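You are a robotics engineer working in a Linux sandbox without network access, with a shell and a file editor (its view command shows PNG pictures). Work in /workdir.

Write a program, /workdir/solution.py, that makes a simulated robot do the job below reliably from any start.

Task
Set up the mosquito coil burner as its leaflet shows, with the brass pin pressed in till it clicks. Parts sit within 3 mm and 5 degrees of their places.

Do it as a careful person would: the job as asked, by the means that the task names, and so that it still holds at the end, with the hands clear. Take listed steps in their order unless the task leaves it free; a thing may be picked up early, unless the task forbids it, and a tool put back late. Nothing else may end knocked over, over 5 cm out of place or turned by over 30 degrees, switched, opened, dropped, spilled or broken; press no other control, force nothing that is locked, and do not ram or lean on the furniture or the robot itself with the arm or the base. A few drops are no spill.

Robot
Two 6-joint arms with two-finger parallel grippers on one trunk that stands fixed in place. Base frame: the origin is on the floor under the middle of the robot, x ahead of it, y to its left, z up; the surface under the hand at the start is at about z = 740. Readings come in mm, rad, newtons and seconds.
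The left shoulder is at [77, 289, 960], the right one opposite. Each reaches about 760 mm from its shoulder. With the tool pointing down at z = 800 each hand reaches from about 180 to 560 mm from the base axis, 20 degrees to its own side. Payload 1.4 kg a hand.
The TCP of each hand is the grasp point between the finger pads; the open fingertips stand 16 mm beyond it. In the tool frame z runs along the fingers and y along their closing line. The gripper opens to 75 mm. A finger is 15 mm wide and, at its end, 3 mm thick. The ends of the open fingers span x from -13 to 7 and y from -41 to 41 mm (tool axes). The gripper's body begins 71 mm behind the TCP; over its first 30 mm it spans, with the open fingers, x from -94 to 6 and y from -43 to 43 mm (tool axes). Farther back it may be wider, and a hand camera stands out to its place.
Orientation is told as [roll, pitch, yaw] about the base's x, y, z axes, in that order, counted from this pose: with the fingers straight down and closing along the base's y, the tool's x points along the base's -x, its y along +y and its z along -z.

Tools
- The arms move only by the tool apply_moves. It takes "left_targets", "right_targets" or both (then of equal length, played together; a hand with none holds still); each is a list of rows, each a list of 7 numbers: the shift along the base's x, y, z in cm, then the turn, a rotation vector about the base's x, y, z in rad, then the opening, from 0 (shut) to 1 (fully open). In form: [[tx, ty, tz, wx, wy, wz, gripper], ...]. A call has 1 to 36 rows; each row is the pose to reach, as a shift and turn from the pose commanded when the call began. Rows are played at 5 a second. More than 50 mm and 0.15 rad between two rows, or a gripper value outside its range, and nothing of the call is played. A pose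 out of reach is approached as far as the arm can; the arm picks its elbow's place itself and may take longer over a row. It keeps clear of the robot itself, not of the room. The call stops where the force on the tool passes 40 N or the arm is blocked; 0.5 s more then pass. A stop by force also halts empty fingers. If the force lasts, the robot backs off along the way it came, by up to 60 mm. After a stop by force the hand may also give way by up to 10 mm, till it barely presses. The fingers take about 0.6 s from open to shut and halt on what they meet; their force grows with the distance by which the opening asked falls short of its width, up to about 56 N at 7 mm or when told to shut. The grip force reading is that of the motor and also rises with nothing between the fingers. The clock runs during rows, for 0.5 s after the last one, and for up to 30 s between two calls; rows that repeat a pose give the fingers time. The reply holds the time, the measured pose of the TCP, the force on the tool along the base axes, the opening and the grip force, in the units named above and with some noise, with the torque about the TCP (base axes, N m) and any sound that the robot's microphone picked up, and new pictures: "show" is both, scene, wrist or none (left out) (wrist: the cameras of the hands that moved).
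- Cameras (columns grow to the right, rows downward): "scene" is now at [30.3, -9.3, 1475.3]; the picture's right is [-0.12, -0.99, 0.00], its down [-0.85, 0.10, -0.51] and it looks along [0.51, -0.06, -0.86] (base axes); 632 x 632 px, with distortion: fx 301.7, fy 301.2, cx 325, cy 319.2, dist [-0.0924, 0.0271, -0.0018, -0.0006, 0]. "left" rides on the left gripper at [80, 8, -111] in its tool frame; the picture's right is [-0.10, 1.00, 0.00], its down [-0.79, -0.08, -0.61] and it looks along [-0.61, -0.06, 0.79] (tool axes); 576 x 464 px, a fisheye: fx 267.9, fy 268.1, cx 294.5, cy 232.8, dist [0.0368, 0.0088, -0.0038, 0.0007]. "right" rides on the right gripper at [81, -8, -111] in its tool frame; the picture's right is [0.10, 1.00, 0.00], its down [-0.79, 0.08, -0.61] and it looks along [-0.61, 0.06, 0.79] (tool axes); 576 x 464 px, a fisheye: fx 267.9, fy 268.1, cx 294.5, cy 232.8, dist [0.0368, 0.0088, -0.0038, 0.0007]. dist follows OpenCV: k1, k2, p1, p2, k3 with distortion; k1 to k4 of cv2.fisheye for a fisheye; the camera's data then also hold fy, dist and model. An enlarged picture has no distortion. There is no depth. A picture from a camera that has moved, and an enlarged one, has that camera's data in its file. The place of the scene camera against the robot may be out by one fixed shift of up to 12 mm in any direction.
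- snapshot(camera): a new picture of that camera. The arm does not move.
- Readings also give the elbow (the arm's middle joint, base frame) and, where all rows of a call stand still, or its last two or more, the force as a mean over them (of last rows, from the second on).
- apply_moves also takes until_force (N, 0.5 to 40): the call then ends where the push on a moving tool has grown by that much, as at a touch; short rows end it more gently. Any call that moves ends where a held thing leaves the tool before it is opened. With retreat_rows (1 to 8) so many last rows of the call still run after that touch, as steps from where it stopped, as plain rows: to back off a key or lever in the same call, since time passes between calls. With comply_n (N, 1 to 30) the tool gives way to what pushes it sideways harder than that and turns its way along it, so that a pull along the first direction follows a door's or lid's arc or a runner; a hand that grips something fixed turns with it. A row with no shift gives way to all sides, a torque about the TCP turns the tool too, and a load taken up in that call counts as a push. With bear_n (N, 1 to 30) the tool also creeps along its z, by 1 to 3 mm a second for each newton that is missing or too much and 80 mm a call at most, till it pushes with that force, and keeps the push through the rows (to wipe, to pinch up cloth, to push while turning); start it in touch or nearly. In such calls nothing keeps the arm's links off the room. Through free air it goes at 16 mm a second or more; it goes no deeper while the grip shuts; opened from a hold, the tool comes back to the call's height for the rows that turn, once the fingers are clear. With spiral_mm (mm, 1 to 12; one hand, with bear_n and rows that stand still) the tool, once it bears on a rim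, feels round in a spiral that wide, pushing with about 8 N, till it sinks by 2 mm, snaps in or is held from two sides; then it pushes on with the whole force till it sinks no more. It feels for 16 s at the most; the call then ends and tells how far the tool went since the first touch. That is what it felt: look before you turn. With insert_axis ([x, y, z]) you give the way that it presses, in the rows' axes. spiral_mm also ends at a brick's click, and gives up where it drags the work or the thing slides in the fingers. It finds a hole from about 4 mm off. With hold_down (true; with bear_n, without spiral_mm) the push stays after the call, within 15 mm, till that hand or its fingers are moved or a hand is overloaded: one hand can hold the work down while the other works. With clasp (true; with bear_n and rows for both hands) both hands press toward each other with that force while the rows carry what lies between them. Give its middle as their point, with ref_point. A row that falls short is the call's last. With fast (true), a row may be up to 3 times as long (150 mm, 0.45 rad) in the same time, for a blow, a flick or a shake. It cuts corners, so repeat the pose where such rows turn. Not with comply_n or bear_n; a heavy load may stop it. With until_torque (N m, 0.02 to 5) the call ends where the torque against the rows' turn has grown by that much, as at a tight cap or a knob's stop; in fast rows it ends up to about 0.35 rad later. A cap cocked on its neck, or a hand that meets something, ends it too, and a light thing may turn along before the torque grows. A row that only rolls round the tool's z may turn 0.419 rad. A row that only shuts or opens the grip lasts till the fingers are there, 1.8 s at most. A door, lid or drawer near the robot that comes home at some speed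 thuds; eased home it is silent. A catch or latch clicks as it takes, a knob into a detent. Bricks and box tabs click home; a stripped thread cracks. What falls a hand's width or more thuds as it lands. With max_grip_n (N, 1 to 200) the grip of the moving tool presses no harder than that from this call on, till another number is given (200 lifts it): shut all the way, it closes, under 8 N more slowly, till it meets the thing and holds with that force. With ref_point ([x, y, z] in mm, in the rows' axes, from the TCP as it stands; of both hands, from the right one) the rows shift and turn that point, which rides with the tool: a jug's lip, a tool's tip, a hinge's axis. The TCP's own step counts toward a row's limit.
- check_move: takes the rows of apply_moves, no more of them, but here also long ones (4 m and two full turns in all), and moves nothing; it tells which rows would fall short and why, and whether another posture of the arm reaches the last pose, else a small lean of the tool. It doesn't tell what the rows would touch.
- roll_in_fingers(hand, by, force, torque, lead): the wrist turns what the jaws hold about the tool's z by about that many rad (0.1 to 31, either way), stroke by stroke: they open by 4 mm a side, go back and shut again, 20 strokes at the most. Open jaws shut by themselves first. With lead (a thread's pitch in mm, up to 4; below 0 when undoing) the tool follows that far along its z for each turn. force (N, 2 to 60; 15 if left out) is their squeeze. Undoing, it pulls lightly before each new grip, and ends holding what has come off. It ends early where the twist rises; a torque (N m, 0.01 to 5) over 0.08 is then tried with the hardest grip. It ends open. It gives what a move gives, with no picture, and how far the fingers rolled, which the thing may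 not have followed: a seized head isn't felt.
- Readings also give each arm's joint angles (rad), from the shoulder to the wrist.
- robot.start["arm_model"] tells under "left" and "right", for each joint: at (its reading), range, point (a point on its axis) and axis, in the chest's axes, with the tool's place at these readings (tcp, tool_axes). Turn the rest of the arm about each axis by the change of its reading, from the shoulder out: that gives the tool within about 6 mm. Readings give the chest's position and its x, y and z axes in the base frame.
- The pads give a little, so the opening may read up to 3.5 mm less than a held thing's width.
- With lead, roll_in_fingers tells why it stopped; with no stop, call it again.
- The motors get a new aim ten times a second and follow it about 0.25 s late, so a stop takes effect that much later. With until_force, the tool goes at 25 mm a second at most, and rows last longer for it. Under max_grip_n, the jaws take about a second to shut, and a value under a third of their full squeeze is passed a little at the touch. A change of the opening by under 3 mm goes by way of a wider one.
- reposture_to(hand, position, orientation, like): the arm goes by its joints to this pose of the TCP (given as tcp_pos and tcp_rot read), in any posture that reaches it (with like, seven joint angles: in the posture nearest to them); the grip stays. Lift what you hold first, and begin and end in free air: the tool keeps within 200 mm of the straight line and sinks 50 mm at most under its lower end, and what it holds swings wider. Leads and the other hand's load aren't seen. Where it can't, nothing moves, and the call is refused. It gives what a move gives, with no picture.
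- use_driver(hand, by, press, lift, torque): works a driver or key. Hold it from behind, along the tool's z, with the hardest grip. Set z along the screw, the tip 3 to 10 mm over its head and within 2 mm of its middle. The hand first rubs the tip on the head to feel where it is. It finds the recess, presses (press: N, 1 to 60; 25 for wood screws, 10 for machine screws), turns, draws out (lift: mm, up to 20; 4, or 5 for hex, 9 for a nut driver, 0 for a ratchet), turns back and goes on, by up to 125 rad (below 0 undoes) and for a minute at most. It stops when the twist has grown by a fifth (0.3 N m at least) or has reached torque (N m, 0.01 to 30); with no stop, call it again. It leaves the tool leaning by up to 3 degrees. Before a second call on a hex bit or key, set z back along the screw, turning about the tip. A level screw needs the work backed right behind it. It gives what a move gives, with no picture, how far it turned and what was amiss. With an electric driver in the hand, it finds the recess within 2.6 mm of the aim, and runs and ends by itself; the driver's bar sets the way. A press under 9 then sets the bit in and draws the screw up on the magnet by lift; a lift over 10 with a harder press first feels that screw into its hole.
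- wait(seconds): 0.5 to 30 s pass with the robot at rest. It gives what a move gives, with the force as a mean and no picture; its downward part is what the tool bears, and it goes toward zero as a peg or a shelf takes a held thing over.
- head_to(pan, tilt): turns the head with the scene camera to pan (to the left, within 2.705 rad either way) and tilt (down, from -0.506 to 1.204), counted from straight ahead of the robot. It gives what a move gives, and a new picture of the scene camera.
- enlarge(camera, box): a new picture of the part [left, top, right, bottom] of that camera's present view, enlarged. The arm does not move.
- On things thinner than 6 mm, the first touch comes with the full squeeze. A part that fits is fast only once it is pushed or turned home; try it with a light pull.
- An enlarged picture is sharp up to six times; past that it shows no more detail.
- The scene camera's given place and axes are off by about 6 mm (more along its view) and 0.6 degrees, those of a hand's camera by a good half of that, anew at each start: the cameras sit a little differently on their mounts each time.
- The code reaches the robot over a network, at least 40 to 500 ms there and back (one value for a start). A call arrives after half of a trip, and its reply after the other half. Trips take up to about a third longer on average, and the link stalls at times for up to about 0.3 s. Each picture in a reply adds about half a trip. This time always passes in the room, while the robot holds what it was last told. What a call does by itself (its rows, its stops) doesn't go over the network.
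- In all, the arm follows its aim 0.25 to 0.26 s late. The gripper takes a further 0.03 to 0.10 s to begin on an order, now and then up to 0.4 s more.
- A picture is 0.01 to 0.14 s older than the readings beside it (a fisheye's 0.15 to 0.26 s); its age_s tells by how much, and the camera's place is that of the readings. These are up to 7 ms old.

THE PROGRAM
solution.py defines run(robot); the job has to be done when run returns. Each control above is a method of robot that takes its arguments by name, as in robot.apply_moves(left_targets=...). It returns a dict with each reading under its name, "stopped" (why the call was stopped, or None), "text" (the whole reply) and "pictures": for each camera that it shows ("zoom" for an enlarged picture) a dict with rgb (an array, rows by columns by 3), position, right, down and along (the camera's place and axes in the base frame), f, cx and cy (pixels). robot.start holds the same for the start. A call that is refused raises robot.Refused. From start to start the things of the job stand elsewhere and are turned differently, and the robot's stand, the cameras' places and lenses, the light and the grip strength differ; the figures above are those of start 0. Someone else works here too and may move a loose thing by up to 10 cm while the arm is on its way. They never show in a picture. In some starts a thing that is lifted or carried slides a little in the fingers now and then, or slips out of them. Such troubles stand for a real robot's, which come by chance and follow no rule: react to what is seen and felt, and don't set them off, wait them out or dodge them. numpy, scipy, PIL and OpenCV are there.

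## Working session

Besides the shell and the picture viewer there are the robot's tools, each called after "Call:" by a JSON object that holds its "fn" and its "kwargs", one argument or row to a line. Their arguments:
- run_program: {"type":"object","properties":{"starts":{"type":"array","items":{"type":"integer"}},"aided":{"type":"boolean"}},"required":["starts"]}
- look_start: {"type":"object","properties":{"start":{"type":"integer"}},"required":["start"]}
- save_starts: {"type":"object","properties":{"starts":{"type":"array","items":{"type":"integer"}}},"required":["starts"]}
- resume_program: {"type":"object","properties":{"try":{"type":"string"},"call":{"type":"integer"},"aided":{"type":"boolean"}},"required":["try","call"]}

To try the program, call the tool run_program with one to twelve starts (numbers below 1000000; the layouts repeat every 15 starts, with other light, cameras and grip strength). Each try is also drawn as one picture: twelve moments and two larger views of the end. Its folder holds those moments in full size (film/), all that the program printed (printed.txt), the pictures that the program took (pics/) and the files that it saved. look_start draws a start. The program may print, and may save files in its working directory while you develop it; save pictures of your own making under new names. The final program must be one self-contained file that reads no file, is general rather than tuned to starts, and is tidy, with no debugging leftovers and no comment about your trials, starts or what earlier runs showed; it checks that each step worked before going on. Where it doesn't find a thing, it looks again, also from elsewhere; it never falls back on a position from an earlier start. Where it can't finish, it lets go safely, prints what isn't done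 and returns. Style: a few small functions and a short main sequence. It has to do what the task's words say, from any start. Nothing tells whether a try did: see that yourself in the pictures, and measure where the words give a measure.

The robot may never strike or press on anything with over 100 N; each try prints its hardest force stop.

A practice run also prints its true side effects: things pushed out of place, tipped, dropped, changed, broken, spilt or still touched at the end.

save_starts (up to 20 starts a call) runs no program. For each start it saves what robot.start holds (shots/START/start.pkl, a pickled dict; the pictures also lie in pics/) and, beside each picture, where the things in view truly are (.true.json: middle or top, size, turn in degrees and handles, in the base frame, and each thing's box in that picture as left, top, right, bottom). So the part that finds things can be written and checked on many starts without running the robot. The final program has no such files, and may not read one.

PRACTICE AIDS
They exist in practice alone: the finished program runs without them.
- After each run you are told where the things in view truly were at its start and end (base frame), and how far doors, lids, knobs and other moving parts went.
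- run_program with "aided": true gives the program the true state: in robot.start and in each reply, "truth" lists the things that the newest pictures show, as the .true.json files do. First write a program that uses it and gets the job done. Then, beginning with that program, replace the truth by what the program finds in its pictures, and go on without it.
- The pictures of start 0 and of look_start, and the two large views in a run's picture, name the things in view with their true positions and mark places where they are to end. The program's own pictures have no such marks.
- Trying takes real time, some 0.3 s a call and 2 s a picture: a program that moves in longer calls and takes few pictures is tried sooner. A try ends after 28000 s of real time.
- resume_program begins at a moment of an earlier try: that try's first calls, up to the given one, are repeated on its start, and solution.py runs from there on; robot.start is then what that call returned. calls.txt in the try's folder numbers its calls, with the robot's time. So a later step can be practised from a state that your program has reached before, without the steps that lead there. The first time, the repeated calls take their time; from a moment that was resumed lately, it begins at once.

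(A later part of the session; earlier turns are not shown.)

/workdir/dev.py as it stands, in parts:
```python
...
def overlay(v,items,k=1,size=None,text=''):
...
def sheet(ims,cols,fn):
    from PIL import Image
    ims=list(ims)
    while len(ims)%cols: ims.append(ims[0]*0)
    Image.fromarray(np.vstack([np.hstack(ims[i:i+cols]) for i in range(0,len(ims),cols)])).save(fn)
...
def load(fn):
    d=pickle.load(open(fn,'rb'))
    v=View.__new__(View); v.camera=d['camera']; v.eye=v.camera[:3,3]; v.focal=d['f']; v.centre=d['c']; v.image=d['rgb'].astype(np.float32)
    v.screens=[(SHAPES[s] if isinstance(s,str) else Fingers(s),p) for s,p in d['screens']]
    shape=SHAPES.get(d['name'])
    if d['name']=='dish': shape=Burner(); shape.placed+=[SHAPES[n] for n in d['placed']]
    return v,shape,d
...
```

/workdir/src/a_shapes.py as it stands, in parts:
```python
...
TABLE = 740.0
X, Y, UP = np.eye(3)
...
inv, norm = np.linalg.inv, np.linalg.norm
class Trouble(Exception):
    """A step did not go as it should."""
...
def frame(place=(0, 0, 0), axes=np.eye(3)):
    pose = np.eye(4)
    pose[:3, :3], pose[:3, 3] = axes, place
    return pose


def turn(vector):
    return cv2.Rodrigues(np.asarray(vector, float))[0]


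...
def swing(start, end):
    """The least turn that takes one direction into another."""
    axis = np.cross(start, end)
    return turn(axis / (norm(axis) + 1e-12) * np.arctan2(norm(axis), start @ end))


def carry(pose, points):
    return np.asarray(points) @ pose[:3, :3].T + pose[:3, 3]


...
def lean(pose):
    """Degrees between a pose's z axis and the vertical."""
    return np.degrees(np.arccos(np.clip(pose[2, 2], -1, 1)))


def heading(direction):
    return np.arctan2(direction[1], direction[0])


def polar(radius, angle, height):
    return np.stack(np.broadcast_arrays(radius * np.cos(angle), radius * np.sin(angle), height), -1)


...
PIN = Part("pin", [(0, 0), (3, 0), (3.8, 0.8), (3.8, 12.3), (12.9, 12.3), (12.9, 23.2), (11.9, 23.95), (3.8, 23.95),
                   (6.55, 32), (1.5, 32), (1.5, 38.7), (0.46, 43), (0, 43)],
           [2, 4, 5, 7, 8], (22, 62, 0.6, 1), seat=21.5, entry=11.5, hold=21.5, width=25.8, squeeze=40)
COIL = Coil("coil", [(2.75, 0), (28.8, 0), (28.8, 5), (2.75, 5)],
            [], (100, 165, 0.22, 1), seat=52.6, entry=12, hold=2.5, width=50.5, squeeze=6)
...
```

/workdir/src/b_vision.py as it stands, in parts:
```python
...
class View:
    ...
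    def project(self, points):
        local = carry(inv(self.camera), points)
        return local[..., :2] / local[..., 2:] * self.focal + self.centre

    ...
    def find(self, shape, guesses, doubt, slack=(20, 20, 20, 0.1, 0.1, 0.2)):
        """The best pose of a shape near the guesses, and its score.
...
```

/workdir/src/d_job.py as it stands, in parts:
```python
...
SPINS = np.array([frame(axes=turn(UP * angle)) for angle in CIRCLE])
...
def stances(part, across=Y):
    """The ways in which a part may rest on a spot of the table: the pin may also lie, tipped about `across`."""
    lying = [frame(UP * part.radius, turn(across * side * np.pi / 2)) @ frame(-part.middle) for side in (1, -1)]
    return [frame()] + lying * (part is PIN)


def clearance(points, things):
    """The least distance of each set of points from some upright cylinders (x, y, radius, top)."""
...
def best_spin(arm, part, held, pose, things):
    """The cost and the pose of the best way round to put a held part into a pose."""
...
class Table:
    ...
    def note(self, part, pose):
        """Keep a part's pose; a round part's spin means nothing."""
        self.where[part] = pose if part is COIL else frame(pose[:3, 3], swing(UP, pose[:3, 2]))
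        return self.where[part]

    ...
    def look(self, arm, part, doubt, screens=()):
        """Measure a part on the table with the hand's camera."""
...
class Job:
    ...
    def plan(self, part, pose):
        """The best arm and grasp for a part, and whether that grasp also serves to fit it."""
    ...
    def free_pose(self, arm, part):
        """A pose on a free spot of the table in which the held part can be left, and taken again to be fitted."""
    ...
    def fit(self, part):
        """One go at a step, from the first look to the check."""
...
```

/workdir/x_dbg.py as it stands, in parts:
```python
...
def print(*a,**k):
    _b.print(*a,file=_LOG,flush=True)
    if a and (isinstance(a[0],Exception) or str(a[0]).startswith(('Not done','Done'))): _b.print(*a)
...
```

```bash
cd /workdir && cat src/d_job.py
```

```text
# ---------------------------------------------------------------- planning

TILTS = np.radians([*range(-55, -30, 5), -20, -10, *range(0, 66, 5), -90, 90])
CIRCLE = np.arange(32) * np.pi / 16
SPINS = np.array([frame(axes=turn(UP * angle)) for angle in CIRCLE])


def grasp(part, yaw, tilt):
    """The tool's pose, in the part's frame, when it holds the part."""
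    spot = UP * part.hold
    if part is COIL:
        spot = spot + polar(1.9, (yaw + np.pi / 2) % np.pi + np.pi, 0)
    return frame(spot, attitude(yaw, tilt)) @ frame(-PAD)


def stances(part, across=Y):
    """The ways in which a part may rest on a spot of the table: the pin may also lie, tipped about `across`."""
    lying = [frame(UP * part.radius, turn(across * side * np.pi / 2)) @ frame(-part.middle) for side in (1, -1)]
    return [frame()] + lying * (part is PIN)


def clearance(points, things):
    """The least distance of each set of points from some upright cylinders (x, y, radius, top)."""
    room = np.full(points.shape[:-2], 200.0)
    for x, y, radius, top in things:
        beside = np.hypot(points[..., 0] - x, points[..., 1] - y) - radius
        room = np.minimum(room, np.hypot(np.maximum(beside, 0), np.maximum(points[..., 2] - top, 0)).min(-1))
    return room


def spread(poses, points):
    """The same points carried by each of several poses."""
    return points @ np.swapaxes(poses[..., :3, :3], -1, -2) + poses[..., None, :3, 3]


def awkwardness(arm, tools, part, middle, things):
    """A cost for working on a part at each tool pose; infinite where that is out of reach or would hit something."""
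    joints, miss = arm.solve(np.concatenate([tools, raised(tools, 45)]))
    (joints, _), miss = np.split(joints, 2), miss.reshape(2, -1).max(0)
    beside = [thing for thing in things if norm(thing[:2] - middle[:2]) > thing[2] + 10]
    body, fingers = spread(tools, HAND), spread(tools, np.vstack(Fingers(part.width + 22).lines(None)))
    room = np.min([clearance(body, things), body[..., 2].min(-1) - TABLE, clearance(fingers, beside) + 8], 0)
    sight = np.linspace((tools @ arm.mount)[:, :3, 3], middle, 8)[1:-1].swapaxes(0, 1)
    margin = np.minimum(joints - arm.limits[:, 0], arm.limits[:, 1] - joints)
    cost = (np.maximum(30 - room, 0) / 8 + np.maximum(25 - clearance(sight, beside), 0) / 10
            + 8 * np.maximum([0.1, 0.1, 0.7, 0.1, 0.2, 0.2] - margin, 0).sum(-1)
            + 0.5 * abs(joints[:, 5]) + 0.5 * abs(joints[:, 4] - np.pi / 2))
    return np.where((miss < 1) & (room > 11) & (abs(tools[:, 2, 1]) < 0.3), cost, np.inf)


def best_spin(arm, part, held, pose, things):
    """The cost and the pose of the best way round to put a held part into a pose."""
    middle = carry(pose, part.middle)
    facing = turn(UP * (arm.bearing(middle) + np.pi / 2 - heading((pose @ inv(held))[:3, 1])))
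    poses = frame(middle, facing) @ SPINS @ frame(-middle) @ pose
    costs = awkwardness(arm, poses @ inv(held), part, middle, things)
    return costs.min(), poses[costs.argmin()]


def best_grasp(arm, part, pose, tilt, things):
    """The cost of the best grasp at one tilt, and that grasp. The fingertips stay above the table."""
    start = heading(pose[2, :2]) if lean(pose) > 1 else arm.bearing(pose[:3, 3]) - heading(pose[:3, 0])
    yaws = [yaw for yaw in start + CIRCLE if part is not COIL or abs(np.cos(yaw)) > 0.6]
    tools = pose @ np.array([grasp(part, yaw, tilt) for yaw in yaws])
    sunk = np.maximum(TABLE - spread(tools, Fingers.OUTLINE)[..., 2].min(-1), 0)
    tools[:, 2, 3] += sunk
    costs = awkwardness(arm, tools, part, carry(pose, part.middle), things) + sunk + 10 * abs(tools[:, 2, 1])
    return costs.min(), inv(pose) @ tools[costs.argmin()]


# ---------------------------------------------------------------- the table

FAR, NEAR = (60, 36, 0.145), (8, 7, 0.04)


class Burner(Part):
    """The dish, partly hidden by the parts that are in it."""

    def __init__(self):
        super().__init__(DISH.name, DISH.section, DISH.rings, DISH.colour)
        self.placed = []

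    def contains(self, points):
        inside = super().contains(points)
        for part in self.placed:
            inside |= part.contains(points - UP * part.seat)
        return inside


class Table:
    """What is known of the things on the table, and the looks that keep it up to date."""

    def __init__(self, robot):
        self.robot, self.burner = robot, Burner()
        self.where, self.coil_rest, self.head_error = {}, [], 0.0

    @property
    def loose(self):
        return [part for part in STEPS if part not in self.burner.placed]

    def seat(self, part):
        return carry(self.where[self.burner], UP * part.seat)

    def in_dish(self, point, margin=0):
        return self.burner in self.where and norm(point[:2] - self.where[self.burner][:2, 3]) < DISH.radius + margin

    def things(self, *skip):
        """Upright cylinders round everything but the given parts."""
        tops = {part: hull(part, self.where[part])[:, 2].max() for part in self.loose}
        tops[self.burner] = TABLE + max([DISH.height] + [part.seat + part.height for part in self.burner.placed])
        return self.coil_rest + [(*carry(self.where[part], part.middle)[:2], part.size, top)
                                 for part, top in tops.items() if part not in skip]

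    def note(self, part, pose):
        """Keep a part's pose; a round part's spin means nothing."""
        self.where[part] = pose if part is COIL else frame(pose[:3, 3], swing(UP, pose[:3, 2]))
        return self.where[part]

    def survey(self):
        """Find the dish and the loose parts with the head camera, from other angles too if need be."""
        missing = [self.burner] + self.loose
        for pan, tilt, tip in ((0, 1.0, 0), (0, 1.0, 0.5), (0.35, 0.9, 0.5), (-0.35, 0.9, 0.5)):
            lens = self.robot.head_to(pan=pan, tilt=tilt)["pictures"]["scene"]
            corners = [(x, y, TABLE) for x, y in product((200, 800), (-470, 490))]
            overview = enlarged(self.robot, "scene", lens, camera_pose(lens), corners)
            missing = [part for part in missing if not self.spot(part, lens, overview, tip)]
            if not missing:
                return
        raise Trouble("cannot see the " + ", ".join(part.name for part in missing))

    def spot(self, part, lens, overview, tip):
        """Look closely at each patch of the part's colour, and note the one that has its shape."""
        fits, camera = [], raised(overview.camera, self.head_error)
        places = [place + UP * self.head_error for place in patches(overview, part)]
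        for place in places + [carry(self.where[part], part.middle) for part in [part] if part in self.where]:
            view = enlarged(self.robot, "scene", lens, camera, hull(part, frame(place - part.middle), 35))
            for stance in stances(part)[:2]:
                spins = SPINS[::2] if part is COIL or lean(stance) > 1 else SPINS[:1]
                guesses = frame(place) @ spins @ frame(-carry(stance, part.middle)) @ stance
                slack = (20, 20, 20, 0.02 + tip / 4, 0.02 + tip / 4, 0.3)
                fits.append((*view.find(part, guesses, (20, 45 * (part is not PIN), tip), slack), stance))
            if max(fit[1] for fit in fits) > 0.7:
                break
        pose, score, stance = max(fits, key=lambda fit: fit[1], default=(None, 0, None))
        if score < (0.5 if tip else 0.64):
            return False
        self.ground(part, pose, stance, camera[:3, 3])
        return True

    def ground(self, part, pose, stance, eye):
        """Note a pose that the head camera saw. Its distance is unsure, so the table's height decides where it can."""
        middle, height, axes = carry(pose, part.middle), TABLE + carry(stance, part.middle)[2], pose[:3, :3]
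        if abs(lean(pose) - lean(stance)) < 5:
            axes = swing(axes[:, 2], UP if lean(stance) < 1 else axes[:, 2] * [1, 1, 0]) @ axes
        if part is self.burner:
            self.head_error += height - middle[2]
            middle[2] = height
        elif part is PIN or middle[2] < height + 18 and not self.in_dish(middle):
            height += 18 * self.in_dish(middle)
            middle += (middle - eye) * (height - middle[2]) / (middle - eye)[2]
        elif part is COIL and not self.in_dish(middle):
            self.coil_rest = [(*carry(pose, X * x)[:2], radius, TABLE + top)
                              for x, radius, top in ((0, 10, 43), (0, 45, 18), (70, 50, 18))]
        self.note(part, frame(middle, axes) @ frame(-part.middle))

    def look(self, arm, part, doubt, screens=()):
        """Measure a part on the table with the hand's camera."""
        screens = [(Fingers(arm.gap), arm.pose), *screens] + ([(arm.load, arm.pose @ arm.held)] if arm.load else [])
        guess, fits = self.where[part], []
        for doubt in (doubt, (30, 20, 0.11)):
            fits.append(arm.view(hull(part, guess, doubt[0] * 0.7), screens).find(part, [guess], doubt))
            if fits[-1][1] > 0.66:
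                break
        pose, score = max(fits, key=lambda fit: fit[1])
        if score < 0.58:
            raise Trouble(f"the {part.name} is not where it was")
        return self.note(part, arm.level(pose) if lean(guess) < 1 and lean(pose) < 11 else pose)

    def look_at_load(self, arm, screens=()):
        """Measure how the part lies in the fingers."""
        part, guess = arm.load, arm.pose @ arm.held
        for doubt in ((4, 3, 0), (15, 12, 0.3)):
            view = arm.view(hull(part, guess, doubt[0] + 2), [(Fingers(arm.gap), arm.pose), *screens])
            pose, score = view.find(part, [guess], doubt)
            if score > 0.58:
                arm.held = inv(arm.pose) @ frame(pose[:3, 3], swing(guess[:3, 2], pose[:3, 2]) @ guess[:3, :3])
                return
        raise Trouble(f"the {part.name} has shifted in the fingers")

    def offset(self, arm):
        """How far the held part stands from its seat."""
        return (arm.pose @ arm.held)[:3, 3] - self.seat(arm.load)

    def engaged(self, arm):
        off = self.offset(arm)
        return norm(off[:2]) < 3.5 and off[2] < arm.load.entry - 2 and lean(arm.pose @ arm.held) < 10

    def sight(self, arm, doubt=NEAR):
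        """Measure the held part and the dish anew."""
        self.look_at_load(arm, [(self.burner, self.where[self.burner])] * (doubt is NEAR))
        self.look(arm, self.burner, doubt)
        return self.offset(arm)

    def check(self, arm, part):
        """See that a part that was let go sits on its seat."""
        dish = self.look(arm, self.burner, NEAR, [(part, self.where[part])])
        view = arm.view(hull(part, self.where[part], 8), [(Fingers(arm.gap), arm.pose), (self.burner, dish)])
        pose, score = view.find(part, [self.where[part]], NEAR)
        off = pose[:3, 3] - self.seat(part)
        print('  CHECK', off, round(lean(pose), 1), round(score, 2))
        if score < 0.5 or norm(off[:2]) > 2.8 or abs(off[2]) > 2.2 or lean(pose) > 4:
            raise Trouble(f"the {part.name} is not on its seat")


# ---------------------------------------------------------------- the job

class Job:
    def __init__(self, robot):
        self.table, self.arms = Table(robot), [Arm(robot, "left"), Arm(robot, "right")]

    def plan(self, part, pose):
        """The best arm and grasp for a part, and whether that grasp also serves to fit it."""
        things, seat, options = self.table.things(part), frame(self.table.seat(part)), []
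        for arm, tilt in product(self.arms, TILTS if lean(pose) > 1 else TILTS[(TILTS >= 0) & (TILTS < 1.5)]):
            cost, hold = best_grasp(arm, part, pose, tilt, things)
            if np.isfinite(cost):
                fitting = min(best_spin(arm, part, inv(hold), seat, things)[0], 50)
                options.append((cost + fitting + 2 * abs(tilt - 0.2), arm, hold, fitting < 6))
        if not options:
            raise Trouble(f"no way to reach the {part.name}")
        return min(options, key=lambda option: option[0])[1:]

    def travel(self, arm, goal):
        """Go to a pose at the lowest height that passes safely over everything."""
        points = np.vstack([HAND, *Fingers(arm.gap).lines(None), hull(arm.load, arm.held) if arm.load else PAD])
        things = [(x, y, radius + 20, top) for x, y, radius, top in self.table.things(arm.load)]
        for height in np.arange(min(arm.pose[2, 3], goal[2, 3]), TABLE + 260, 12):
            ends = np.array([raised(pose, max(height - pose[2, 3], 0)) for pose in (arm.pose, goal)])
            swept = spread(arm.forward(np.linspace(*arm.solve(ends)[0], 20))[0], points)
            if min(clearance(swept, things).min(), swept[..., 2].min() - TABLE) > (22 if arm.load else 45):
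                break
        for last, pose in zip((arm.pose, *ends), (*ends, goal)):
            if norm(pose - last) > 0.1:
                arm.glide(pose, 20 if arm.load else 30)

    def pick(self, arm, part, hold):
        """Steer the open fingers round a part and close them."""
        table = self.table
        arm.opening = min(1, (part.width + 26) / FULL_GAP)
        self.travel(arm, raised(table.where[part] @ hold, 65))
        table.look(arm, part, FAR)
        for height in (35, 12):
            arm.settle(raised(table.where[part] @ hold, height))
            table.look(arm, part, (12, 9, 0.04))
        for tolerance in (1.6, 1.8, 2, 2.5, 3, 4):
            arm.settle(table.where[part] @ hold, pace=3)
            if abs(table.look(arm, part, NEAR) @ hold - arm.pose)[:3, 3].max() < tolerance:
                break
        else:
            raise Trouble(f"cannot get the fingers round the {part.name}")
        arm.grip(0, part.squeeze)
        if abs(arm.gap - part.width) > 6:
            raise Trouble(f"the fingers missed the {part.name}")
        arm.load, arm.held = part, inv(arm.pose) @ table.where[part]

    def lift(self, arm):
        arm.settle(raised(arm.pose, 18), pace=2)
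        self.table.look_at_load(arm)

    def aim(self, arm, spin, height):
        """The tool pose that holds the load upright, `height` above its seat."""
        axes = swing((spin @ arm.held)[:3, 2], UP) @ (spin @ arm.held)[:3, :3]
        return frame(self.table.seat(arm.load) + UP * height, axes) @ inv(arm.held)

    def insert(self, arm, part):
        """Bring the held part over the dish and lower it to its seat."""
        table = self.table
        cost, pose = best_spin(arm, part, arm.held, frame(table.seat(part)), table.things(part))
        if not np.isfinite(cost):
            raise Trouble("the dish is out of reach")
        spin = pose @ inv(arm.held)
        safe = max([part.entry + 35] + [p.seat + p.height + 24 - part.seat for p in table.burner.placed])
        self.travel(arm, self.aim(arm, spin, safe))
        table.sight(arm, FAR)
        arm.settle(self.aim(arm, spin, safe - 10))
        table.sight(arm)
        for _ in range(8):
            for tolerance in (1.2, 1.4, 1.6, 2):
                arm.settle(self.aim(arm, spin, part.entry + 6))
                if norm(table.sight(arm)[:2]) < tolerance:
                    break
            arm.settle(self.aim(arm, spin, max(part.entry - 6, 0)), pace=0.8, learn=0)
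            table.sight(arm)
            if table.engaged(arm):
                return arm.settle(self.aim(arm, spin, -1), pace=1.2, learn=0)
        raise Trouble(f"the {part.name} does not go in")

    def press(self, arm):
        """Press the held pin home, harder step by step, till it clicks."""
        rest, clicked = arm.command, "click" in str(arm.reading.get("heard"))
        for force in (10, 16, 23, 30, 37):
            if not clicked:
                arm.push(rest, force)
                clicked = "click" in str(arm.reading.get("heard"))
        arm.push(rest, 0)
        if self.table.sight(arm)[2] > (2.5 if clicked else 1):
            raise Trouble("the pin does not click home")

    def release(self, arm):
        part, arm.load = arm.load, None
        self.table.note(part, arm.pose @ arm.held)
        arm.grip(part.width + 20)
        arm.settle(raised(arm.pose, 30), pace=3)

    def free_pose(self, arm, part):
        """A pose on a free spot of the table in which the held part can be left, and taken again to be fitted."""
        things = self.table.things(part)
        spots = np.array([(x, y, TABLE) for x, y in product(range(320, 521, 40), range(-220, 341, 40))])
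        room = clearance(spots[:, None], things) - part.size
        merit = np.minimum(room, 110) - norm(spots - (360, self.table.seat(part)[1], TABLE), axis=1) / 4
        options = []
        for spot, stance in product(spots[np.argsort(-merit - 1000 * (room > 25))[:30]],
                                    stances(part, inv(arm.held)[:3, 1])):
            cost, pose = best_spin(arm, part, arm.held, frame(spot) @ stance, things)
            if np.isfinite(cost):
                options.append(pose)
                if self.plan(part, pose)[2]:
                    return pose
        if not options:
            raise Trouble(f"no room to set the {part.name} down")
        return options[0]

    def set_down(self, arm):
        tool = self.free_pose(arm, arm.load) @ inv(arm.held)
        self.travel(arm, raised(tool, 30))
        arm.settle(raised(tool, 18))
        arm.settle(raised(tool, -7), pace=1.5, learn=0)

    def clear(self):
        """Put down whatever is held, and take both hands out of the way."""
        for arm in self.arms:
            if arm.load and arm.gap > arm.load.width / 3:
                if not self.table.engaged(arm):
                    self.set_down(arm)
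                self.release(arm)
            elif arm.opening == 0:
                arm.load = None
                arm.grip(arm.gap + 16)
            home = frame((200, 480 * arm.side, 960), attitude(0.7 * arm.side, 0))
            if not self.table.where:
                arm.calibrate()
                arm.glide(home, 30)
            elif norm((home - arm.pose)[:3, 3]) > 40:
                self.travel(arm, home)

    def fit(self, part):
        """One go at a step, from the first look to the check."""
        self.table.survey()
        arm, hold, fits = self.plan(part, self.table.where[part])
        self.pick(arm, part, hold)
        if self.table.in_dish(self.table.where[part][:3, 3], -45):
            self.table.sight(arm, FAR)
        if not self.table.engaged(arm):
            self.lift(arm)
            if not fits:
                raise Trouble(f"the {part.name} needs a new grip")
            self.insert(arm, part)
        if part is PIN:
            self.press(arm)
        self.release(arm)
        self.table.check(arm, part)
        self.table.burner.placed.append(part)


def run(robot):
    job, setbacks = Job(robot), 0
    while setbacks < 16:
        try:
            job.clear()
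            if not job.table.loose or setbacks >= 12:
                break
            job.fit(job.table.loose[0])
        except (Trouble, robot.Refused) as trouble:
            print(trouble)
            setbacks += 1
    left = ", ".join(part.name for part in job.table.loose)
    print(f"Not done, still to be fitted: {left}." if left else "Done: the burner is set up.")
```

```bash
cd /workdir && cat build.py x_dbg.py src/x_dbg.py lg dev.py t14.py t9.py 2>/dev/null
```

```text
import glob,sys
s=''.join(open(f).read() for f in sorted(glob.glob('/workdir/src/*.py')))
for extra in sys.argv[1:]: s+='\n\n'+open(extra).read()
open('/workdir/solution.py','w').write(s); compile(s,'s','exec'); print(len(s.splitlines()),'lines')
# ---- development instrumentation
import builtins as _b
_LOG=open('log.txt','w')
def print(*a,**k):
    _b.print(*a,file=_LOG,flush=True)
    if a and (isinstance(a[0],Exception) or str(a[0]).startswith(('Not done','Done'))): _b.print(*a)
import time as _time
from PIL import Image as _Image
np.set_printoptions(precision=2,suppress=True,linewidth=190)
_KEEP=True;_S={'n':0,'calls':0}
def _overlay(v,shape,pose,text):
    im=np.clip(v.image,0,255).astype(np.uint8); im=(255*(im/255.)**.75).astype(np.uint8)
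    P,D=v.outline(shape,pose,shape.size/25)
    if len(P):
        uv,n=v.trace(pose,P,D); d,w=v.nearest_edges(uv,n,1.5)
        for u,g in zip(uv,w>.3): cv2.circle(im,tuple((u*16).round().astype(int)),14,(255,0,255) if g else (255,255,0),-1,cv2.LINE_AA,4)
    im=cv2.resize(im,(576,576))
    cv2.putText(im,text,(4,20),0,.7,(0,0,0),4);cv2.putText(im,text,(4,20),0,.7,(255,255,255),2)
    return im
_find=View.find
def _f(self,shape,guesses,doubt,*a,**k):
    t=_time.time();pose,score=_find(self,shape,guesses,doubt,*a,**k); n=_S['n']=_S['n']+1
    name=getattr(shape,'name','fingers')
    print(f'      #{n} {name} {score:.2f} at {pose[:3,3].round(1)} lean {lean(pose):.1f} moved {(pose-guesses[0])[:3,3].round(1)} {_time.time()-t:.1f}s')
    _Image.fromarray(_overlay(self,shape,pose,f'{n} {name} {score:.2f}')).save(f'v{n:03d}.jpg',quality=88)
    if _KEEP:
        import pickle; pickle.dump(dict(name=name,rgb=np.clip(self.image,0,255).round().astype(np.uint8),f=self.focal,c=self.centre,camera=self.camera,pose=pose,guess=guesses[0],doubt=doubt,score=score,screens=[(getattr(s,'name',None) or s.gap,p) for s,p in self.screens],placed=[p.name for p in getattr(shape,'placed',[])]),open(f'v{n:03d}.pkl','wb'))
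    return pose,score
View.find=_f
def _wrap(cls,name,after=None):
    f=getattr(cls,name)
    def g(self,*a,**k):
        if after is None: print(f'{name}',[x.name for x in a if hasattr(x,'name')])
        r=f(self,*a,**k)
        if after: after(self,r,*a,**k)
        return r
    setattr(cls,name,g)
for _n in ('survey','pick','lift','insert','release','check','press','clear','set_down'):
    for _c in (Job,Table):
        if hasattr(_c,_n): _wrap(_c,_n)
def _rep(A): r=A.reading; return f"F {np.array(r[A.name+'_wrist_force'])} gap {A.gap} t {r['time']}"+(' HEARD '+str(r['heard']) if 'heard' in r else '')
_wrap(Arm,'settle',lambda A,r,goal,**k:print(f"    settle {goal[:3,3].round(1)} miss {(A.pose-goal)[:3,3].round(1)} {_rep(A)}"))
_wrap(Arm,'glide',lambda A,r,goal,*a,**k:print(f"    glide {goal[:3,3].round(1)} miss {(A.pose-goal)[:3,3].round(1)} {_rep(A)}"))
_wrap(Arm,'grip',lambda A,r,*a,**k:print(f"    grip {a} force {A.reading[A.name+'_grasp_force']} {_rep(A)}"))
_wrap(Arm,'push',lambda A,r,rest,f:print(f'    push {f} {_rep(A)}'))
_wrap(Table,'sight',lambda J,r,A,*a:print(f"  OFF {r} lean {lean(A.pose@A.held):.1f} held {carry(A.held,UP*A.load.hold)} bend {np.degrees(turn_of(A.bend[:3,:3])).round(1)}"))
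_wrap(Job,'plan',lambda J,r,p,pose:print(f"  plan {r[0].name} fits {r[2]} at {pose[:3,3].round()} lean {lean(pose):.0f} tilt {np.degrees(np.arctan2(-r[1][2,0],-r[1][2,2])):.0f} q {r[0].solve(pose@r[1])[0]}"))
_run=run
def run(robot):
    import traceback,sys
    try: _run(robot)
    except Exception: traceback.print_exc(file=sys.stdout,limit=-3); traceback.print_exc(file=_LOG); _LOG.flush()
#!/bin/bash
# lg START [run] : condensed log of the latest run of a start
d=$(ls -d /workdir/runs/${2:-*}_start$1 | tail -1); echo $d
grep -v '^      #\|glide' $d/log.txt | sed 's/  */ /g; s/\[ /[/g' | cut -c1-150
import glob,os
import numpy as np, cv2
def source(): return ''.join(open(f).read() for f in sorted(glob.glob('/workdir/src/*.py')))
exec(compile(source(),'core','exec'))
def overlay(v,items,k=1,size=None,text=''):
    im=np.clip(v.image,0,255).astype(np.uint8); im=(255*(im/255.)**.75).astype(np.uint8)
    if k!=1: im=cv2.resize(im,None,fx=k,fy=k,interpolation=cv2.INTER_CUBIC)
    for shape,pose in items:
        P,D=v.outline(shape,pose,shape.size/25)
        if len(P)==0: continue
        uv,n=v.trace(pose,P,D); d,w=v.nearest_edges(uv,n,1.5)
        for u,g in zip(uv,w>.3): cv2.circle(im,tuple((((u+.5)*k-.5)*16).round().astype(int)),14,(255,0,255) if g else (255,255,0),-1,cv2.LINE_AA,4)
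    if size: im=cv2.resize(im,(size,size),interpolation=cv2.INTER_AREA)
    cv2.putText(im,text,(4,16),0,.5,(0,0,0),3);cv2.putText(im,text,(4,16),0,.5,(255,255,255),1)
    return im
def sheet(ims,cols,fn):
    from PIL import Image
    ims=list(ims)
    while len(ims)%cols: ims.append(ims[0]*0)
    Image.fromarray(np.vstack([np.hstack(ims[i:i+cols]) for i in range(0,len(ims),cols)])).save(fn)
NAMES={'burner dish':DISH,'ash pan':PAN,'coil pin':PIN,'mosquito coil':COIL,'burner cover':COVER}
def tool(r,h): return frame(r[h+'_tcp_pos'],Rotation.from_euler('xyz',r[h+'_tcp_rot']).as_matrix()@FINGERS_DOWN)
import pickle
SHAPES={p.name:p for p in (DISH,)+STEPS}
def load(fn):
    d=pickle.load(open(fn,'rb'))
    v=View.__new__(View); v.camera=d['camera']; v.eye=v.camera[:3,3]; v.focal=d['f']; v.centre=d['c']; v.image=d['rgb'].astype(np.float32)
    v.screens=[(SHAPES[s] if isinstance(s,str) else Fingers(s),p) for s,p in d['screens']]
    shape=SHAPES.get(d['name'])
    if d['name']=='dish': shape=Burner(); shape.placed+=[SHAPES[n] for n in d['placed']]
    return v,shape,d
np.set_printoptions(precision=2,suppress=True,linewidth=170)
from dev import *
v,shape,d=load('runs/024_start0/v041.pkl')
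print(v.image.shape,v.focal)
place=carry(d['pose'],PIN.middle); st=stances(PIN)[1]; ims=[]
for k,s in enumerate(SPINS[::2]):
    g=frame(place)@s@frame(-carry(st,PIN.middle))@st
    c=v.search(PIN,[g],(20,0,0))
    p,sc=v.find(PIN,[g],(20,0,0),(20,20,20,.02,.02,.3))
    print(k,round(sc,2),np.degrees(heading(p[:3,2])).round(),lean(p).round(),carry(p,PIN.middle))
    u=v.project(place).astype(int); im=overlay(v,[(PIN,p)],3)[(u[1]-60)*3:(u[1]+60)*3,(u[0]-60)*3:(u[0]+60)*3].copy(); cv2.putText(im,f'{k} {sc:.2f}',(4,20),0,.7,(0,0,0),2); ims.append(im)
sheet(ims,4,'tmp/a.png')
from dev import *
import pickle,time,sys
np.set_printoptions(precision=1,suppress=True,linewidth=160)
ims={};res={}
rng=np.random.default_rng(0)
for f in sorted(glob.glob('runs/008_start*/data.pkl')):
    D=pickle.load(open(f,'rb')); M={}
    for h,r,z in D['fingers']:
        v=View(z,inv(tool(r,h))@camera_pose(z));F=Fingers(75)
        p,s=v.find(F,[frame()],(12,20,0),np.r_[6,6,6,[.004]*3]); M[h]=inv(p)@v.camera
    for n,h,r,z,T in D['hand']:
        part=NAMES[n]; t=tool(r,h); v=View(z,t@M[h],[(Fingers(75),t)])
        true=frame(T['centre'][:2]+[T['foot_top_z'][0]]+rng.normal(size=3)*[8,8,0],turn(UP*np.radians(T['yaw']-90+rng.normal()*4)))
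        t0=time.time()
        p,s=v.find(part,[true],(50,36,.145))
        res.setdefault(n,[]).append(round(float(s),2));0 and print(f[9:16],n,h,p[:3,3]-true[:3,3],np.degrees(p[:2,2]),round(np.degrees(heading(p[:3,0]))-T['yaw']),round(s,2),round(time.time()-t0,2))
        ims.setdefault(n,[]).append((s,overlay(v,[(part,p)],size=480,text=f'{f[9:16]} {s:.2f}')))
for n,l in ims.items():
    l.sort(key=lambda x:x[0]); sheet([x[1] for x in l[:5]+l[-1:]],3,f'tmp/{n.split()[-1]}.png')

for n in res:print(n,sorted(res[n]))
```

View /workdir/tmp/a.png

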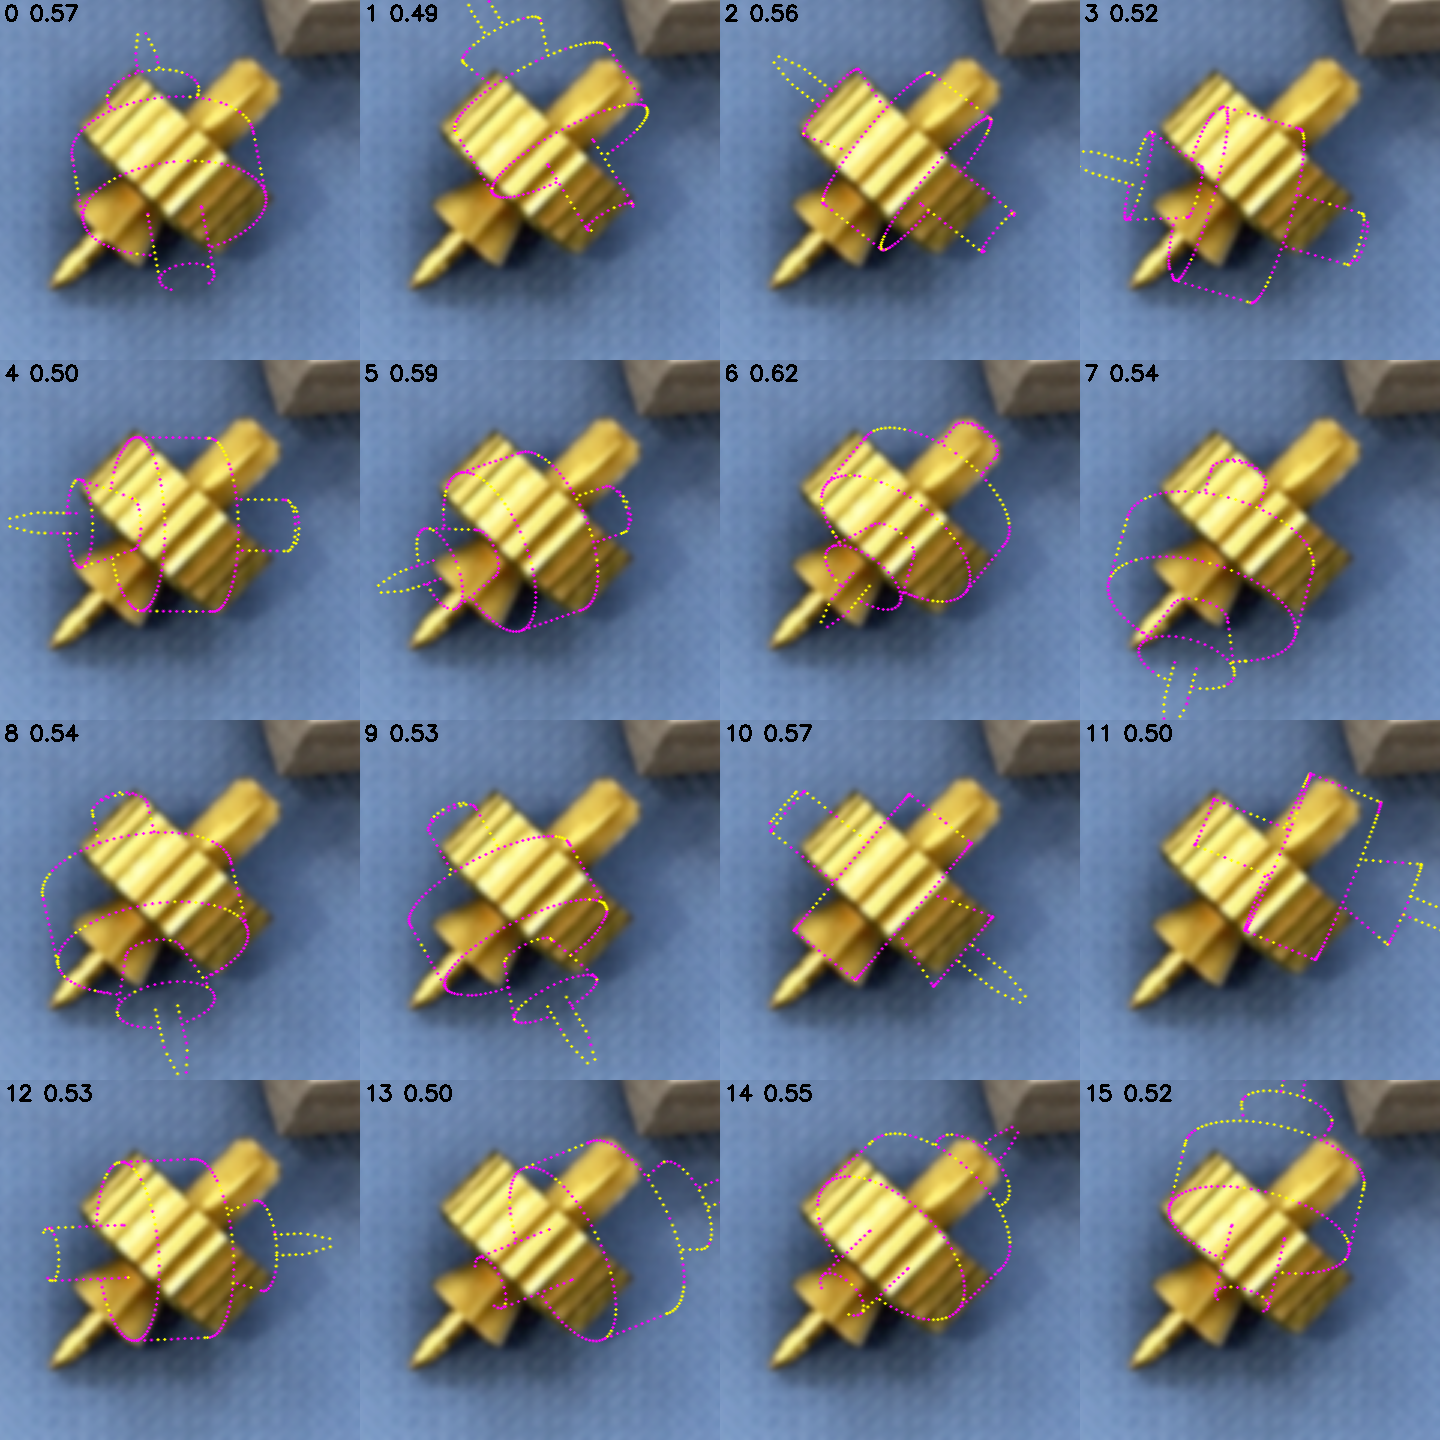

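```bash
cd /workdir && cat > t14.py <<'EOF'
from dev import *
import time
v,shape,d=load('runs/024_start0/v041.pkl')
place=carry(d['pose'],PIN.middle); ims=[]
for th in (0,51.6,90,122.1):
    t=time.time()
    st=frame(axes=turn(Y*np.radians(th)))
    g=frame(place)@(SPINS[::2] if th else SPINS[:1])@st@frame(-PIN.middle)
    p,sc=v.find(PIN,g,(20,0,0),(20,20,20,.02,.02,.3))
    print(th,round(sc,2),np.degrees(heading(p[:3,2])).round(),lean(p).round(),carry(p,PIN.middle),time.time()-t)
    u=v.project(place).astype(int); im=overlay(v,[(PIN,p)],3)[(u[1]-60)*3:(u[1]+60)*3,(u[0]-60)*3:(u[0]+60)*3].copy(); cv2.putText(im,f'{th} {sc:.2f}',(4,20),0,.7,(0,0,0),2); ims.append(im)
sheet(ims,4,'tmp/a.png')
EOF
python3 t14.py
```

```text
0 0.64 -45.0 2.0 [ 385.   -230.59  732.25] 0.08750462532043457
51.6 0.62 -157.0 51.0 [ 395.68 -240.51  714.06] 0.13460373878479004
90 0.62 138.0 90.0 [ 407.2  -247.36  695.41] 0.13570380210876465
122.1 0.87 129.0 120.0 [ 376.76 -224.79  753.85] 0.1329963207244873
```

```bash
cd /workdir && grep -h '#.* pin\|plan\|survey\|pick\|the ' runs/024_start0/log.txt | cut -c1-150 | head -70; echo; grep -h '#.* pin' runs/022_start*/log.txt | cut -c1-120 | head -40
```

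```text
survey []
      #5 pin 0.88 at [ 321.  -152.3  729.1] lean 0.7 moved [-3.   1.7  9.5] 0.1s
      #6 pin 0.53 at [ 339.  -148.3  687.9] lean 91.8 moved [ 36.5   5.7 -53.3] 0.1s
  plan right fits True at [372. 110. 740.] lean 0 tilt 20 q [ 0.92  0.99  1.24  0.57  1.57 -0.  ]
pick ['right', 'ash pan']
survey []
      #33 pin 0.89 at [ 321.3 -152.2  728.7] lean 0.7 moved [-2.7  1.8  8.9] 0.1s
      #34 pin 0.54 at [ 340.1 -148.7  685.3] lean 91.3 moved [ 37.6   5.3 -55.9] 0.1s
  plan left fits True at [ 317. -150.  740.] lean 0 tilt 40 q [ 1.05  0.77  1.78 -0.1   1.57  0.  ]
pick ['left', 'pin']
      #37 pin 0.52 at [ 357.  -189.6  727.7] lean 8.6 moved [ 40.2 -39.6 -12.3] 1.5s
      #38 pin 0.34 at [ 351.8 -169.2  760.5] lean 13.0 moved [ 35.  -19.2  20.5] 0.4s
the pin is not where it was
survey []
      #40 pin 0.67 at [ 389.8 -232.1  704.4] lean 2.5 moved [  9.8  -2.1 -15.4] 0.1s
      #41 pin 0.59 at [ 397.1 -216.5  743.4] lean 95.8 moved [38.6 13.5  2.2] 0.1s
      #42 pin 0.31 at [657.4 124.2 725.3] lean 2.9 moved [17.4  2.2  5.6] 0.1s
      #43 pin 0.30 at [645.1  84.2 771.6] lean 91.2 moved [ 26.6 -37.8  30.3] 0.1s
      #44 pin 0.25 at [656.5 171.9 636.4] lean 1.6 moved [ 36.5  21.9 -83.4] 0.1s
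      #45 pin 0.30 at [608.7 185.7 720.4] lean 89.8 moved [ 10.2  35.7 -20.9] 0.1s
      #46 pin 0.12 at [ 314.3 -154.5  752.8] lean 2.4 moved [-2.5 -4.4 12.8] 0.1s
      #47 pin 0.20 at [ 299.3 -109.6  769.6] lean 91.3 moved [ 4.  40.5  8.1] 0.1s
  plan left fits True at [ 372. -221.  740.] lean 0 tilt 40 q [1.03 1.07 1.18 0.2  1.57 0.  ]
pick ['left', 'pin']
      #50 pin 0.53 at [ 386.7 -220.1  730.3] lean 12.1 moved [15.   1.2 -9.7] 1.6s
      #51 pin 0.46 at [ 389.7 -224.3  724.8] lean 2.0 moved [ 18.   -3.  -15.2] 0.5s
the pin is not where it was
survey []
      #53 pin 0.30 at [669.8 122.7 712.9] lean 3.4 moved [31.8 -1.3 -6.8] 0.1s
      #54 pin 0.32 at [720.3 140.3 701.4] lean 90.6 moved [103.8  16.3 -39.8] 0.1s
      #55 pin 0.65 at [ 391.8 -234.7  696. ] lean 2.0 moved [  9.8  -6.7 -23.7] 0.1s
      #56 pin 0.62 at [ 420.5 -260.   700.9] lean 89.8 moved [ 60.  -32.  -40.3] 0.1s
      #57 pin 0.26 at [623.9 163.5 681.4] lean 2.0 moved [  3.9  11.5 -38.3] 0.1s
      #58 pin 0.31 at [615.7 187.4 710.8] lean 88.7 moved [ 17.2  35.4 -30.4] 0.1s
      #59 pin 0.65 at [ 388.6 -231.8  705. ] lean 2.1 moved [ 16.9 -10.5 -35. ] 0.1s
      #60 pin 0.58 at [ 359.2 -211.8  755.8] lean 87.0 moved [ 9.   9.5 -5.7] 0.1s
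  plan left fits True at [ 371. -221.  740.] lean 0 tilt 40 q [1.03 1.07 1.18 0.2  1.57 0.  ]
pick ['left', 'pin']
      #63 pin 0.54 at [ 394.  -227.8  720.2] lean 3.6 moved [ 22.7  -6.5 -19.8] 1.5s
      #64 pin 0.46 at [ 388.3 -221.6  727.4] lean 11.3 moved [ 17.   -0.2 -12.6] 0.4s
the pin is not where it was
survey []
      #66 pin 0.68 at [ 389.2 -232.   705.6] lean 2.3 moved [  9.2  -2.  -14.2] 0.1s
      #67 pin 0.57 at [ 400.1 -218.7  736.9] lean 94.9 moved [41.6 11.3 -4.4] 0.2s
      #68 pin 0.30 at [683.1 130.  702.2] lean 4.0 moved [ 43.1   8.  -17.6] 0.1s
      #69 pin 0.31 at [662.5  86.3 751.9] lean 94.3 moved [ 44.  -35.7  10.7] 0.1s
      #70 pin 0.28 at [615.1 161.2 692.9] lean 2.4 moved [ -6.9  11.2 -26.8] 0.1s
      #71 pin 0.30 at [612.  186.5 715.3] lean 89.1 moved [ 11.5  36.5 -25.9] 0.1s
      #72 pin 0.66 at [ 392.6 -235.4  697.1] lean 1.6 moved [ 21.3 -14.1 -42.9] 0.1s
      #73 pin 0.60 at [ 395.2 -241.7  740.8] lean 92.1 moved [ 45.3 -20.3 -20.7] 0.1s
  plan left fits True at [ 372. -221.  740.] lean 0 tilt 40 q [1.03 1.07 1.18 0.2  1.57 0.  ]
pick ['left', 'pin']
      #76 pin 0.54 at [ 386.3 -220.5  730.8] lean 14.8 moved [14.7  0.8 -9.2] 1.6s
      #77 pin 0.44 at [ 384.  -214.1  730.2] lean 3.1 moved [12.4  7.3 -9.8] 0.5s
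the pin is not where it was
survey []
      #79 pin 0.68 at [ 390.2 -232.4  703.8] lean 2.6 moved [ 10.2  -2.4 -16. ] 0.1s
      #80 pin 0.61 at [ 423.4 -262.   695.1] lean 90.1 moved [ 64.9 -32.  -46.2] 0.1s
      #81 pin 0.22 at [635.4 102.9 703. ] lean 2.8 moved [ -2.6 -19.1 -16.8] 0.1s
      #82 pin 0.33 at [728.6 142.1 692.1] lean 91.2 moved [112.1  20.1 -49.1] 0.1s
      #83 pin 0.27 at [606.6 159.  704. ] lean 2.2 moved [-13.4   9.  -15.7] 0.1s
      #84 pin 0.29 at [606.3 185.2 723.9] lean 90.6 moved [  7.8  35.2 -17.4] 0.2s
      #85 pin 0.66 at [ 390.4 -232.6  702.7] lean 2.5 moved [ 18.8 -11.3 -37.3] 0.1s
      #86 pin 0.61 at [ 396.  -242.1  739.1] lean 91.6 moved [ 45.9 -20.7 -22.4] 0.1s
  plan left fits True at [ 372. -221.  740.] lean 0 tilt 40 q [1.03 1.07 1.18 0.2  1.57 0.  ]
pick ['left', 'pin']
      #89 pin 0.55 at [ 385.1 -221.3  731.1] lean 15.3 moved [13.4  0.1 -8.9] 1.6s
      #90 pin 0.47 at [ 389.7 -226.2  723.4] lean 2.4 moved [ 18.   -4.8 -16.6] 0.5s
the pin is not where it was
survey []

      #5 pin 0.89 at [ 321.2 -152.2  720.8] lean 0.8 moved [-2.8  1.8  9.3] 0.1s
      #6 pin 0.54 at [ 347.5 -173.   707.2] lean 92.6 moved [ 45.  -19.  -25.8] 0.2s
      #35 pin 0.90 at [ 321.2 -152.1  720.7] lean 0.8 moved [-2.8  1.9  9.4] 0.1s
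      #36 pin 0.48 at [ 336.1 -171.7  726.4] lean 91.8 moved [ 33.6 -17.7  -6.4] 0.2s
      #39 pin 0.82 at [ 311.3 -140.3  738.1] lean 0.9 moved [-2.1  8.  -1.9] 1.8s
      #40 pin 0.66 at [ 312.8 -139.7  738.3] lean 0.4 moved [ 0.  -0.1  0.3] 0.1s
      #41 pin 0.67 at [ 312.6 -139.7  739.1] lean 0.5 moved [-0.6 -0.5  0.8] 0.1s
      #42 pin 0.69 at [ 311.7 -139.7  739.4] lean 0.4 moved [-0.7  0.4  0.3] 0.1s
      #43 pin 0.72 at [ 310.9 -141.9  758.5] lean 1.2 moved [ 0.8 -1.2  0. ] 0.1s
      #44 pin 0.69 at [ 516.6 -103.5  812.4] lean 0.7 moved [ 0.  -0.  -0.1] 0.0s
      #46 pin 0.69 at [509.4 -97.4 795.3] lean 0.6 moved [-0.   0.   0.1] 0.1s
      #48 pin 0.71 at [512.7 -95.4 783.3] lean 0.2 moved [-0.1  0.   0.1] 0.1s
      #50 pin 0.70 at [512.9 -95.2 771.4] lean 0.2 moved [-0.1  0.1  0. ] 0.1s
      #52 pin 0.70 at [512.8 -94.7 767.7] lean 0.2 moved [-0.   0.  -0.2] 0.0s
      #54 pin 0.76 at [511.  -94.7 760.5] lean 0.8 moved [-0.9  0.3  0.7] 0.0s
      #56 pin 0.76 at [510.8 -94.5 758.8] lean 1.3 moved [-0.1  0.1  0. ] 0.1s
      #58 pin 0.77 at [510.3 -94.9 757. ] lean 1.4 moved [-0.1  0.1  0.1] 0.1s
      #60 pin 0.77 at [508.  -96.3 752.2] lean 1.9 moved [ 0.  -0.1  0. ] 0.1s
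      #62 pin 0.75 at [512.4 -95.2 762.6] lean 1.1 moved [ 0.3 -0.1 -0.2] 0.1s
      #65 pin 0.74 at [511.8 -95.6 762.4] lean 1.6 moved [-0.1  0.  -0.1] 0.2s
```

```bash
cd /workdir && python3 - <<'EOF'
import re
p='src/d_job.py'; s=open(p).read()
old=s[s.index('def stances'):s.index('def clearance')]
new='''def stances(part, across=Y):
    """The ways in which a part may rest on a spot of the table: the pin may also lie, tipped about `across`."""
    r, z = (part.section - [0, part.height / 2]).T
    return [frame(UP * (r * np.sin(angle) - z * np.cos(angle)).max(), turn(across * angle)) @ frame(-part.middle)
            for angle in np.radians([0, 51.6, 90, 122.1] if part is PIN else [0])]


'''
s=s.replace(old,new)
s=s.replace('''    margin = np.minimum(joints - arm.limits[:, 0], arm.limits[:, 1] - joints)
''','''    margin = np.minimum(joints - arm.limits[:, 0] - [0, 0, 0.6, 0, 0, 0], arm.limits[:, 1] - joints)
''').replace("[0.1, 0.1, 0.7, 0.1, 0.2, 0.2] - margin","[0.1, 0.1, 0.1, 0.1, 0.2, 0.2] - margin")
s=s.replace("for stance in stances(part)[:2]:","for stance in stances(part):")
s=s.replace("if max(fit[1] for fit in fits) > 0.7:","if max(fit[1] for fit in fits) > 0.74:")
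s=s.replace("""            axes = swing(axes[:, 2], UP if lean(stance) < 1 else axes[:, 2] * [1, 1, 0]) @ axes
""","""            axes = swing(axes[:, 2], polar(stance[0, 2], heading(axes[:, 2]), stance[2, 2])) @ axes
""")
old=s[s.index('    def note('):s.index('    def survey')]
new='''    def note(self, part, pose):
        """Keep a part's pose. A round part's spin means nothing, so it is chosen to stay steady from look to look."""
        axes = swing(UP, pose[:3, 2]) @ turn(UP * heading(pose[:3, 2]) * (lean(pose) > 30))
        self.where[part] = pose if part is COIL else frame(pose[:3, 3], axes)
        return self.where[part]

'''
s=s.replace(old,new)
old=s[s.index('    def free_pose'):s.index('    def set_down')]
new='''    def free_pose(self, arm, part):
        """A pose on a free spot of the table in which the held part can be left, and taken again to be fitted."""
        things, across = self.table.things(part), inv(arm.held)[:3, 1] * [1, 1, 0]
        spots = np.array([(x, y, TABLE) for x, y in product(range(300, 541, 40), range(-220, 341, 40))])
        room = clearance(spots[:, None], things) - part.size
        merit = np.minimum(room, 110) - norm(spots - (380, 100 * arm.side, TABLE), axis=1) / 4 + 1000 * (room > 25)
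        options = []
        for spot, side in product(spots[np.argsort(-merit)[:20]], (1, -1) if part is PIN else (1,)):
            for stance in stances(part, side * across / norm(across)):
                cost, pose = best_spin(arm, part, arm.held, frame(spot) @ stance, things)
                options += [(cost + lean(stance) / 12 + len(options) / 50, pose)] * bool(np.isfinite(cost))
        if not options:
            raise Trouble(f"no room to set the {part.name} down")
        poses = [pose for _, pose in sorted(options, key=lambda option: option[0])[:8]]
        return next((pose for pose in poses if self.plan(part, pose)[2]), poses[0])

'''
s=s.replace(old,new)
open(p,'w').write(s)
EOF
python3 build.py x_dbg.py; head -c 1500 runs/024_start0/calls.txt; echo; grep -n 'head_to' runs/024_start0/calls.txt | head; ls runs/024_start0 | grep -v '^v'; ls shots | head -30
```

```text
935 lines
1 0.1 s enlarge
2 5.0 s apply_moves
3 5.2 s enlarge
4 9.3 s apply_moves
5 10.6 s head_to
6 10.8 s enlarge
7 11.2 s enlarge
8 11.7 s enlarge
9 12.2 s enlarge
10 12.7 s enlarge
11 13.3 s enlarge
12 21.8 s apply_moves
13 22.0 s enlarge
14 29.0 s apply_moves
15 29.2 s enlarge
16 34.0 s apply_moves
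17 34.2 s enlarge
18 38.8 s apply_moves
19 39.0 s enlarge
20 42.7 s apply_moves
21 48.2 s apply_moves
22 48.4 s enlarge
23 50.2 s apply_moves
24 54.3 s apply_moves
25 54.5 s enlarge
26 54.8 s enlarge
27 60.7 s apply_moves
28 60.9 s enlarge
29 61.3 s enlarge
30 65.9 s apply_moves
31 66.1 s enlarge
32 66.4 s enlarge
33 73.5 s apply_moves
34 73.7 s enlarge
35 74.0 s enlarge
36 78.4 s apply_moves
37 78.6 s enlarge
38 79.0 s enlarge
39 82.9 s apply_moves
40 83.1 s enlarge
41 83.5 s enlarge
42 87.4 s apply_moves
43 87.6 s enlarge
44 88.0 s enlarge
45 94.7 s apply_moves
46 94.9 s enlarge
47 95.3 s enlarge
48 101.8 s apply_moves
49 103.8 s apply_moves
50 109.5 s apply_moves
51 109.7 s enlarge
52 110.1 s enlarge
53 111.7 s apply_moves
54 117.6 s apply_moves
55 118.8 s head_to
56 119.0 s enlarge
57 119.3 s enlarge
58 119.8 s enlarge
59 120.4 s enlarge
60 120.9 s enlarge
61 129.8 s apply_moves
62 131.1 s apply_moves
63 131.3 s enlarge
64 133.1 s enlarge
65 134.9 s apply_moves
66 142.8 s apply_moves
67 144.1 s head_to
68 144.3 s enlarge
69 144.7 s enlarge
70 145.2 s enlarge
71 145.7 s enlarge
72 146.2 s enlarge
73 146.7 s enlarge
74 147.2 s enlarge
75 147.8 s enlarge
76 156.6 s apply_moves
77 158.7
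5:5 10.6 s head_to
55:55 118.8 s head_to
67:67 144.1 s head_to
84:84 175.2 s head_to
101:101 206.5 s head_to
118:118 237.7 s head_to
135:135 269.3 s head_to
152:152 301.2 s head_to
169:169 333.9 s head_to
186:186 366.1 s head_to
calls.txt
film
film.png
log.txt
pics
printed.txt
solution.py
0
1
10
11
12
13
14
2
3
4
5
6
7
8
9
```

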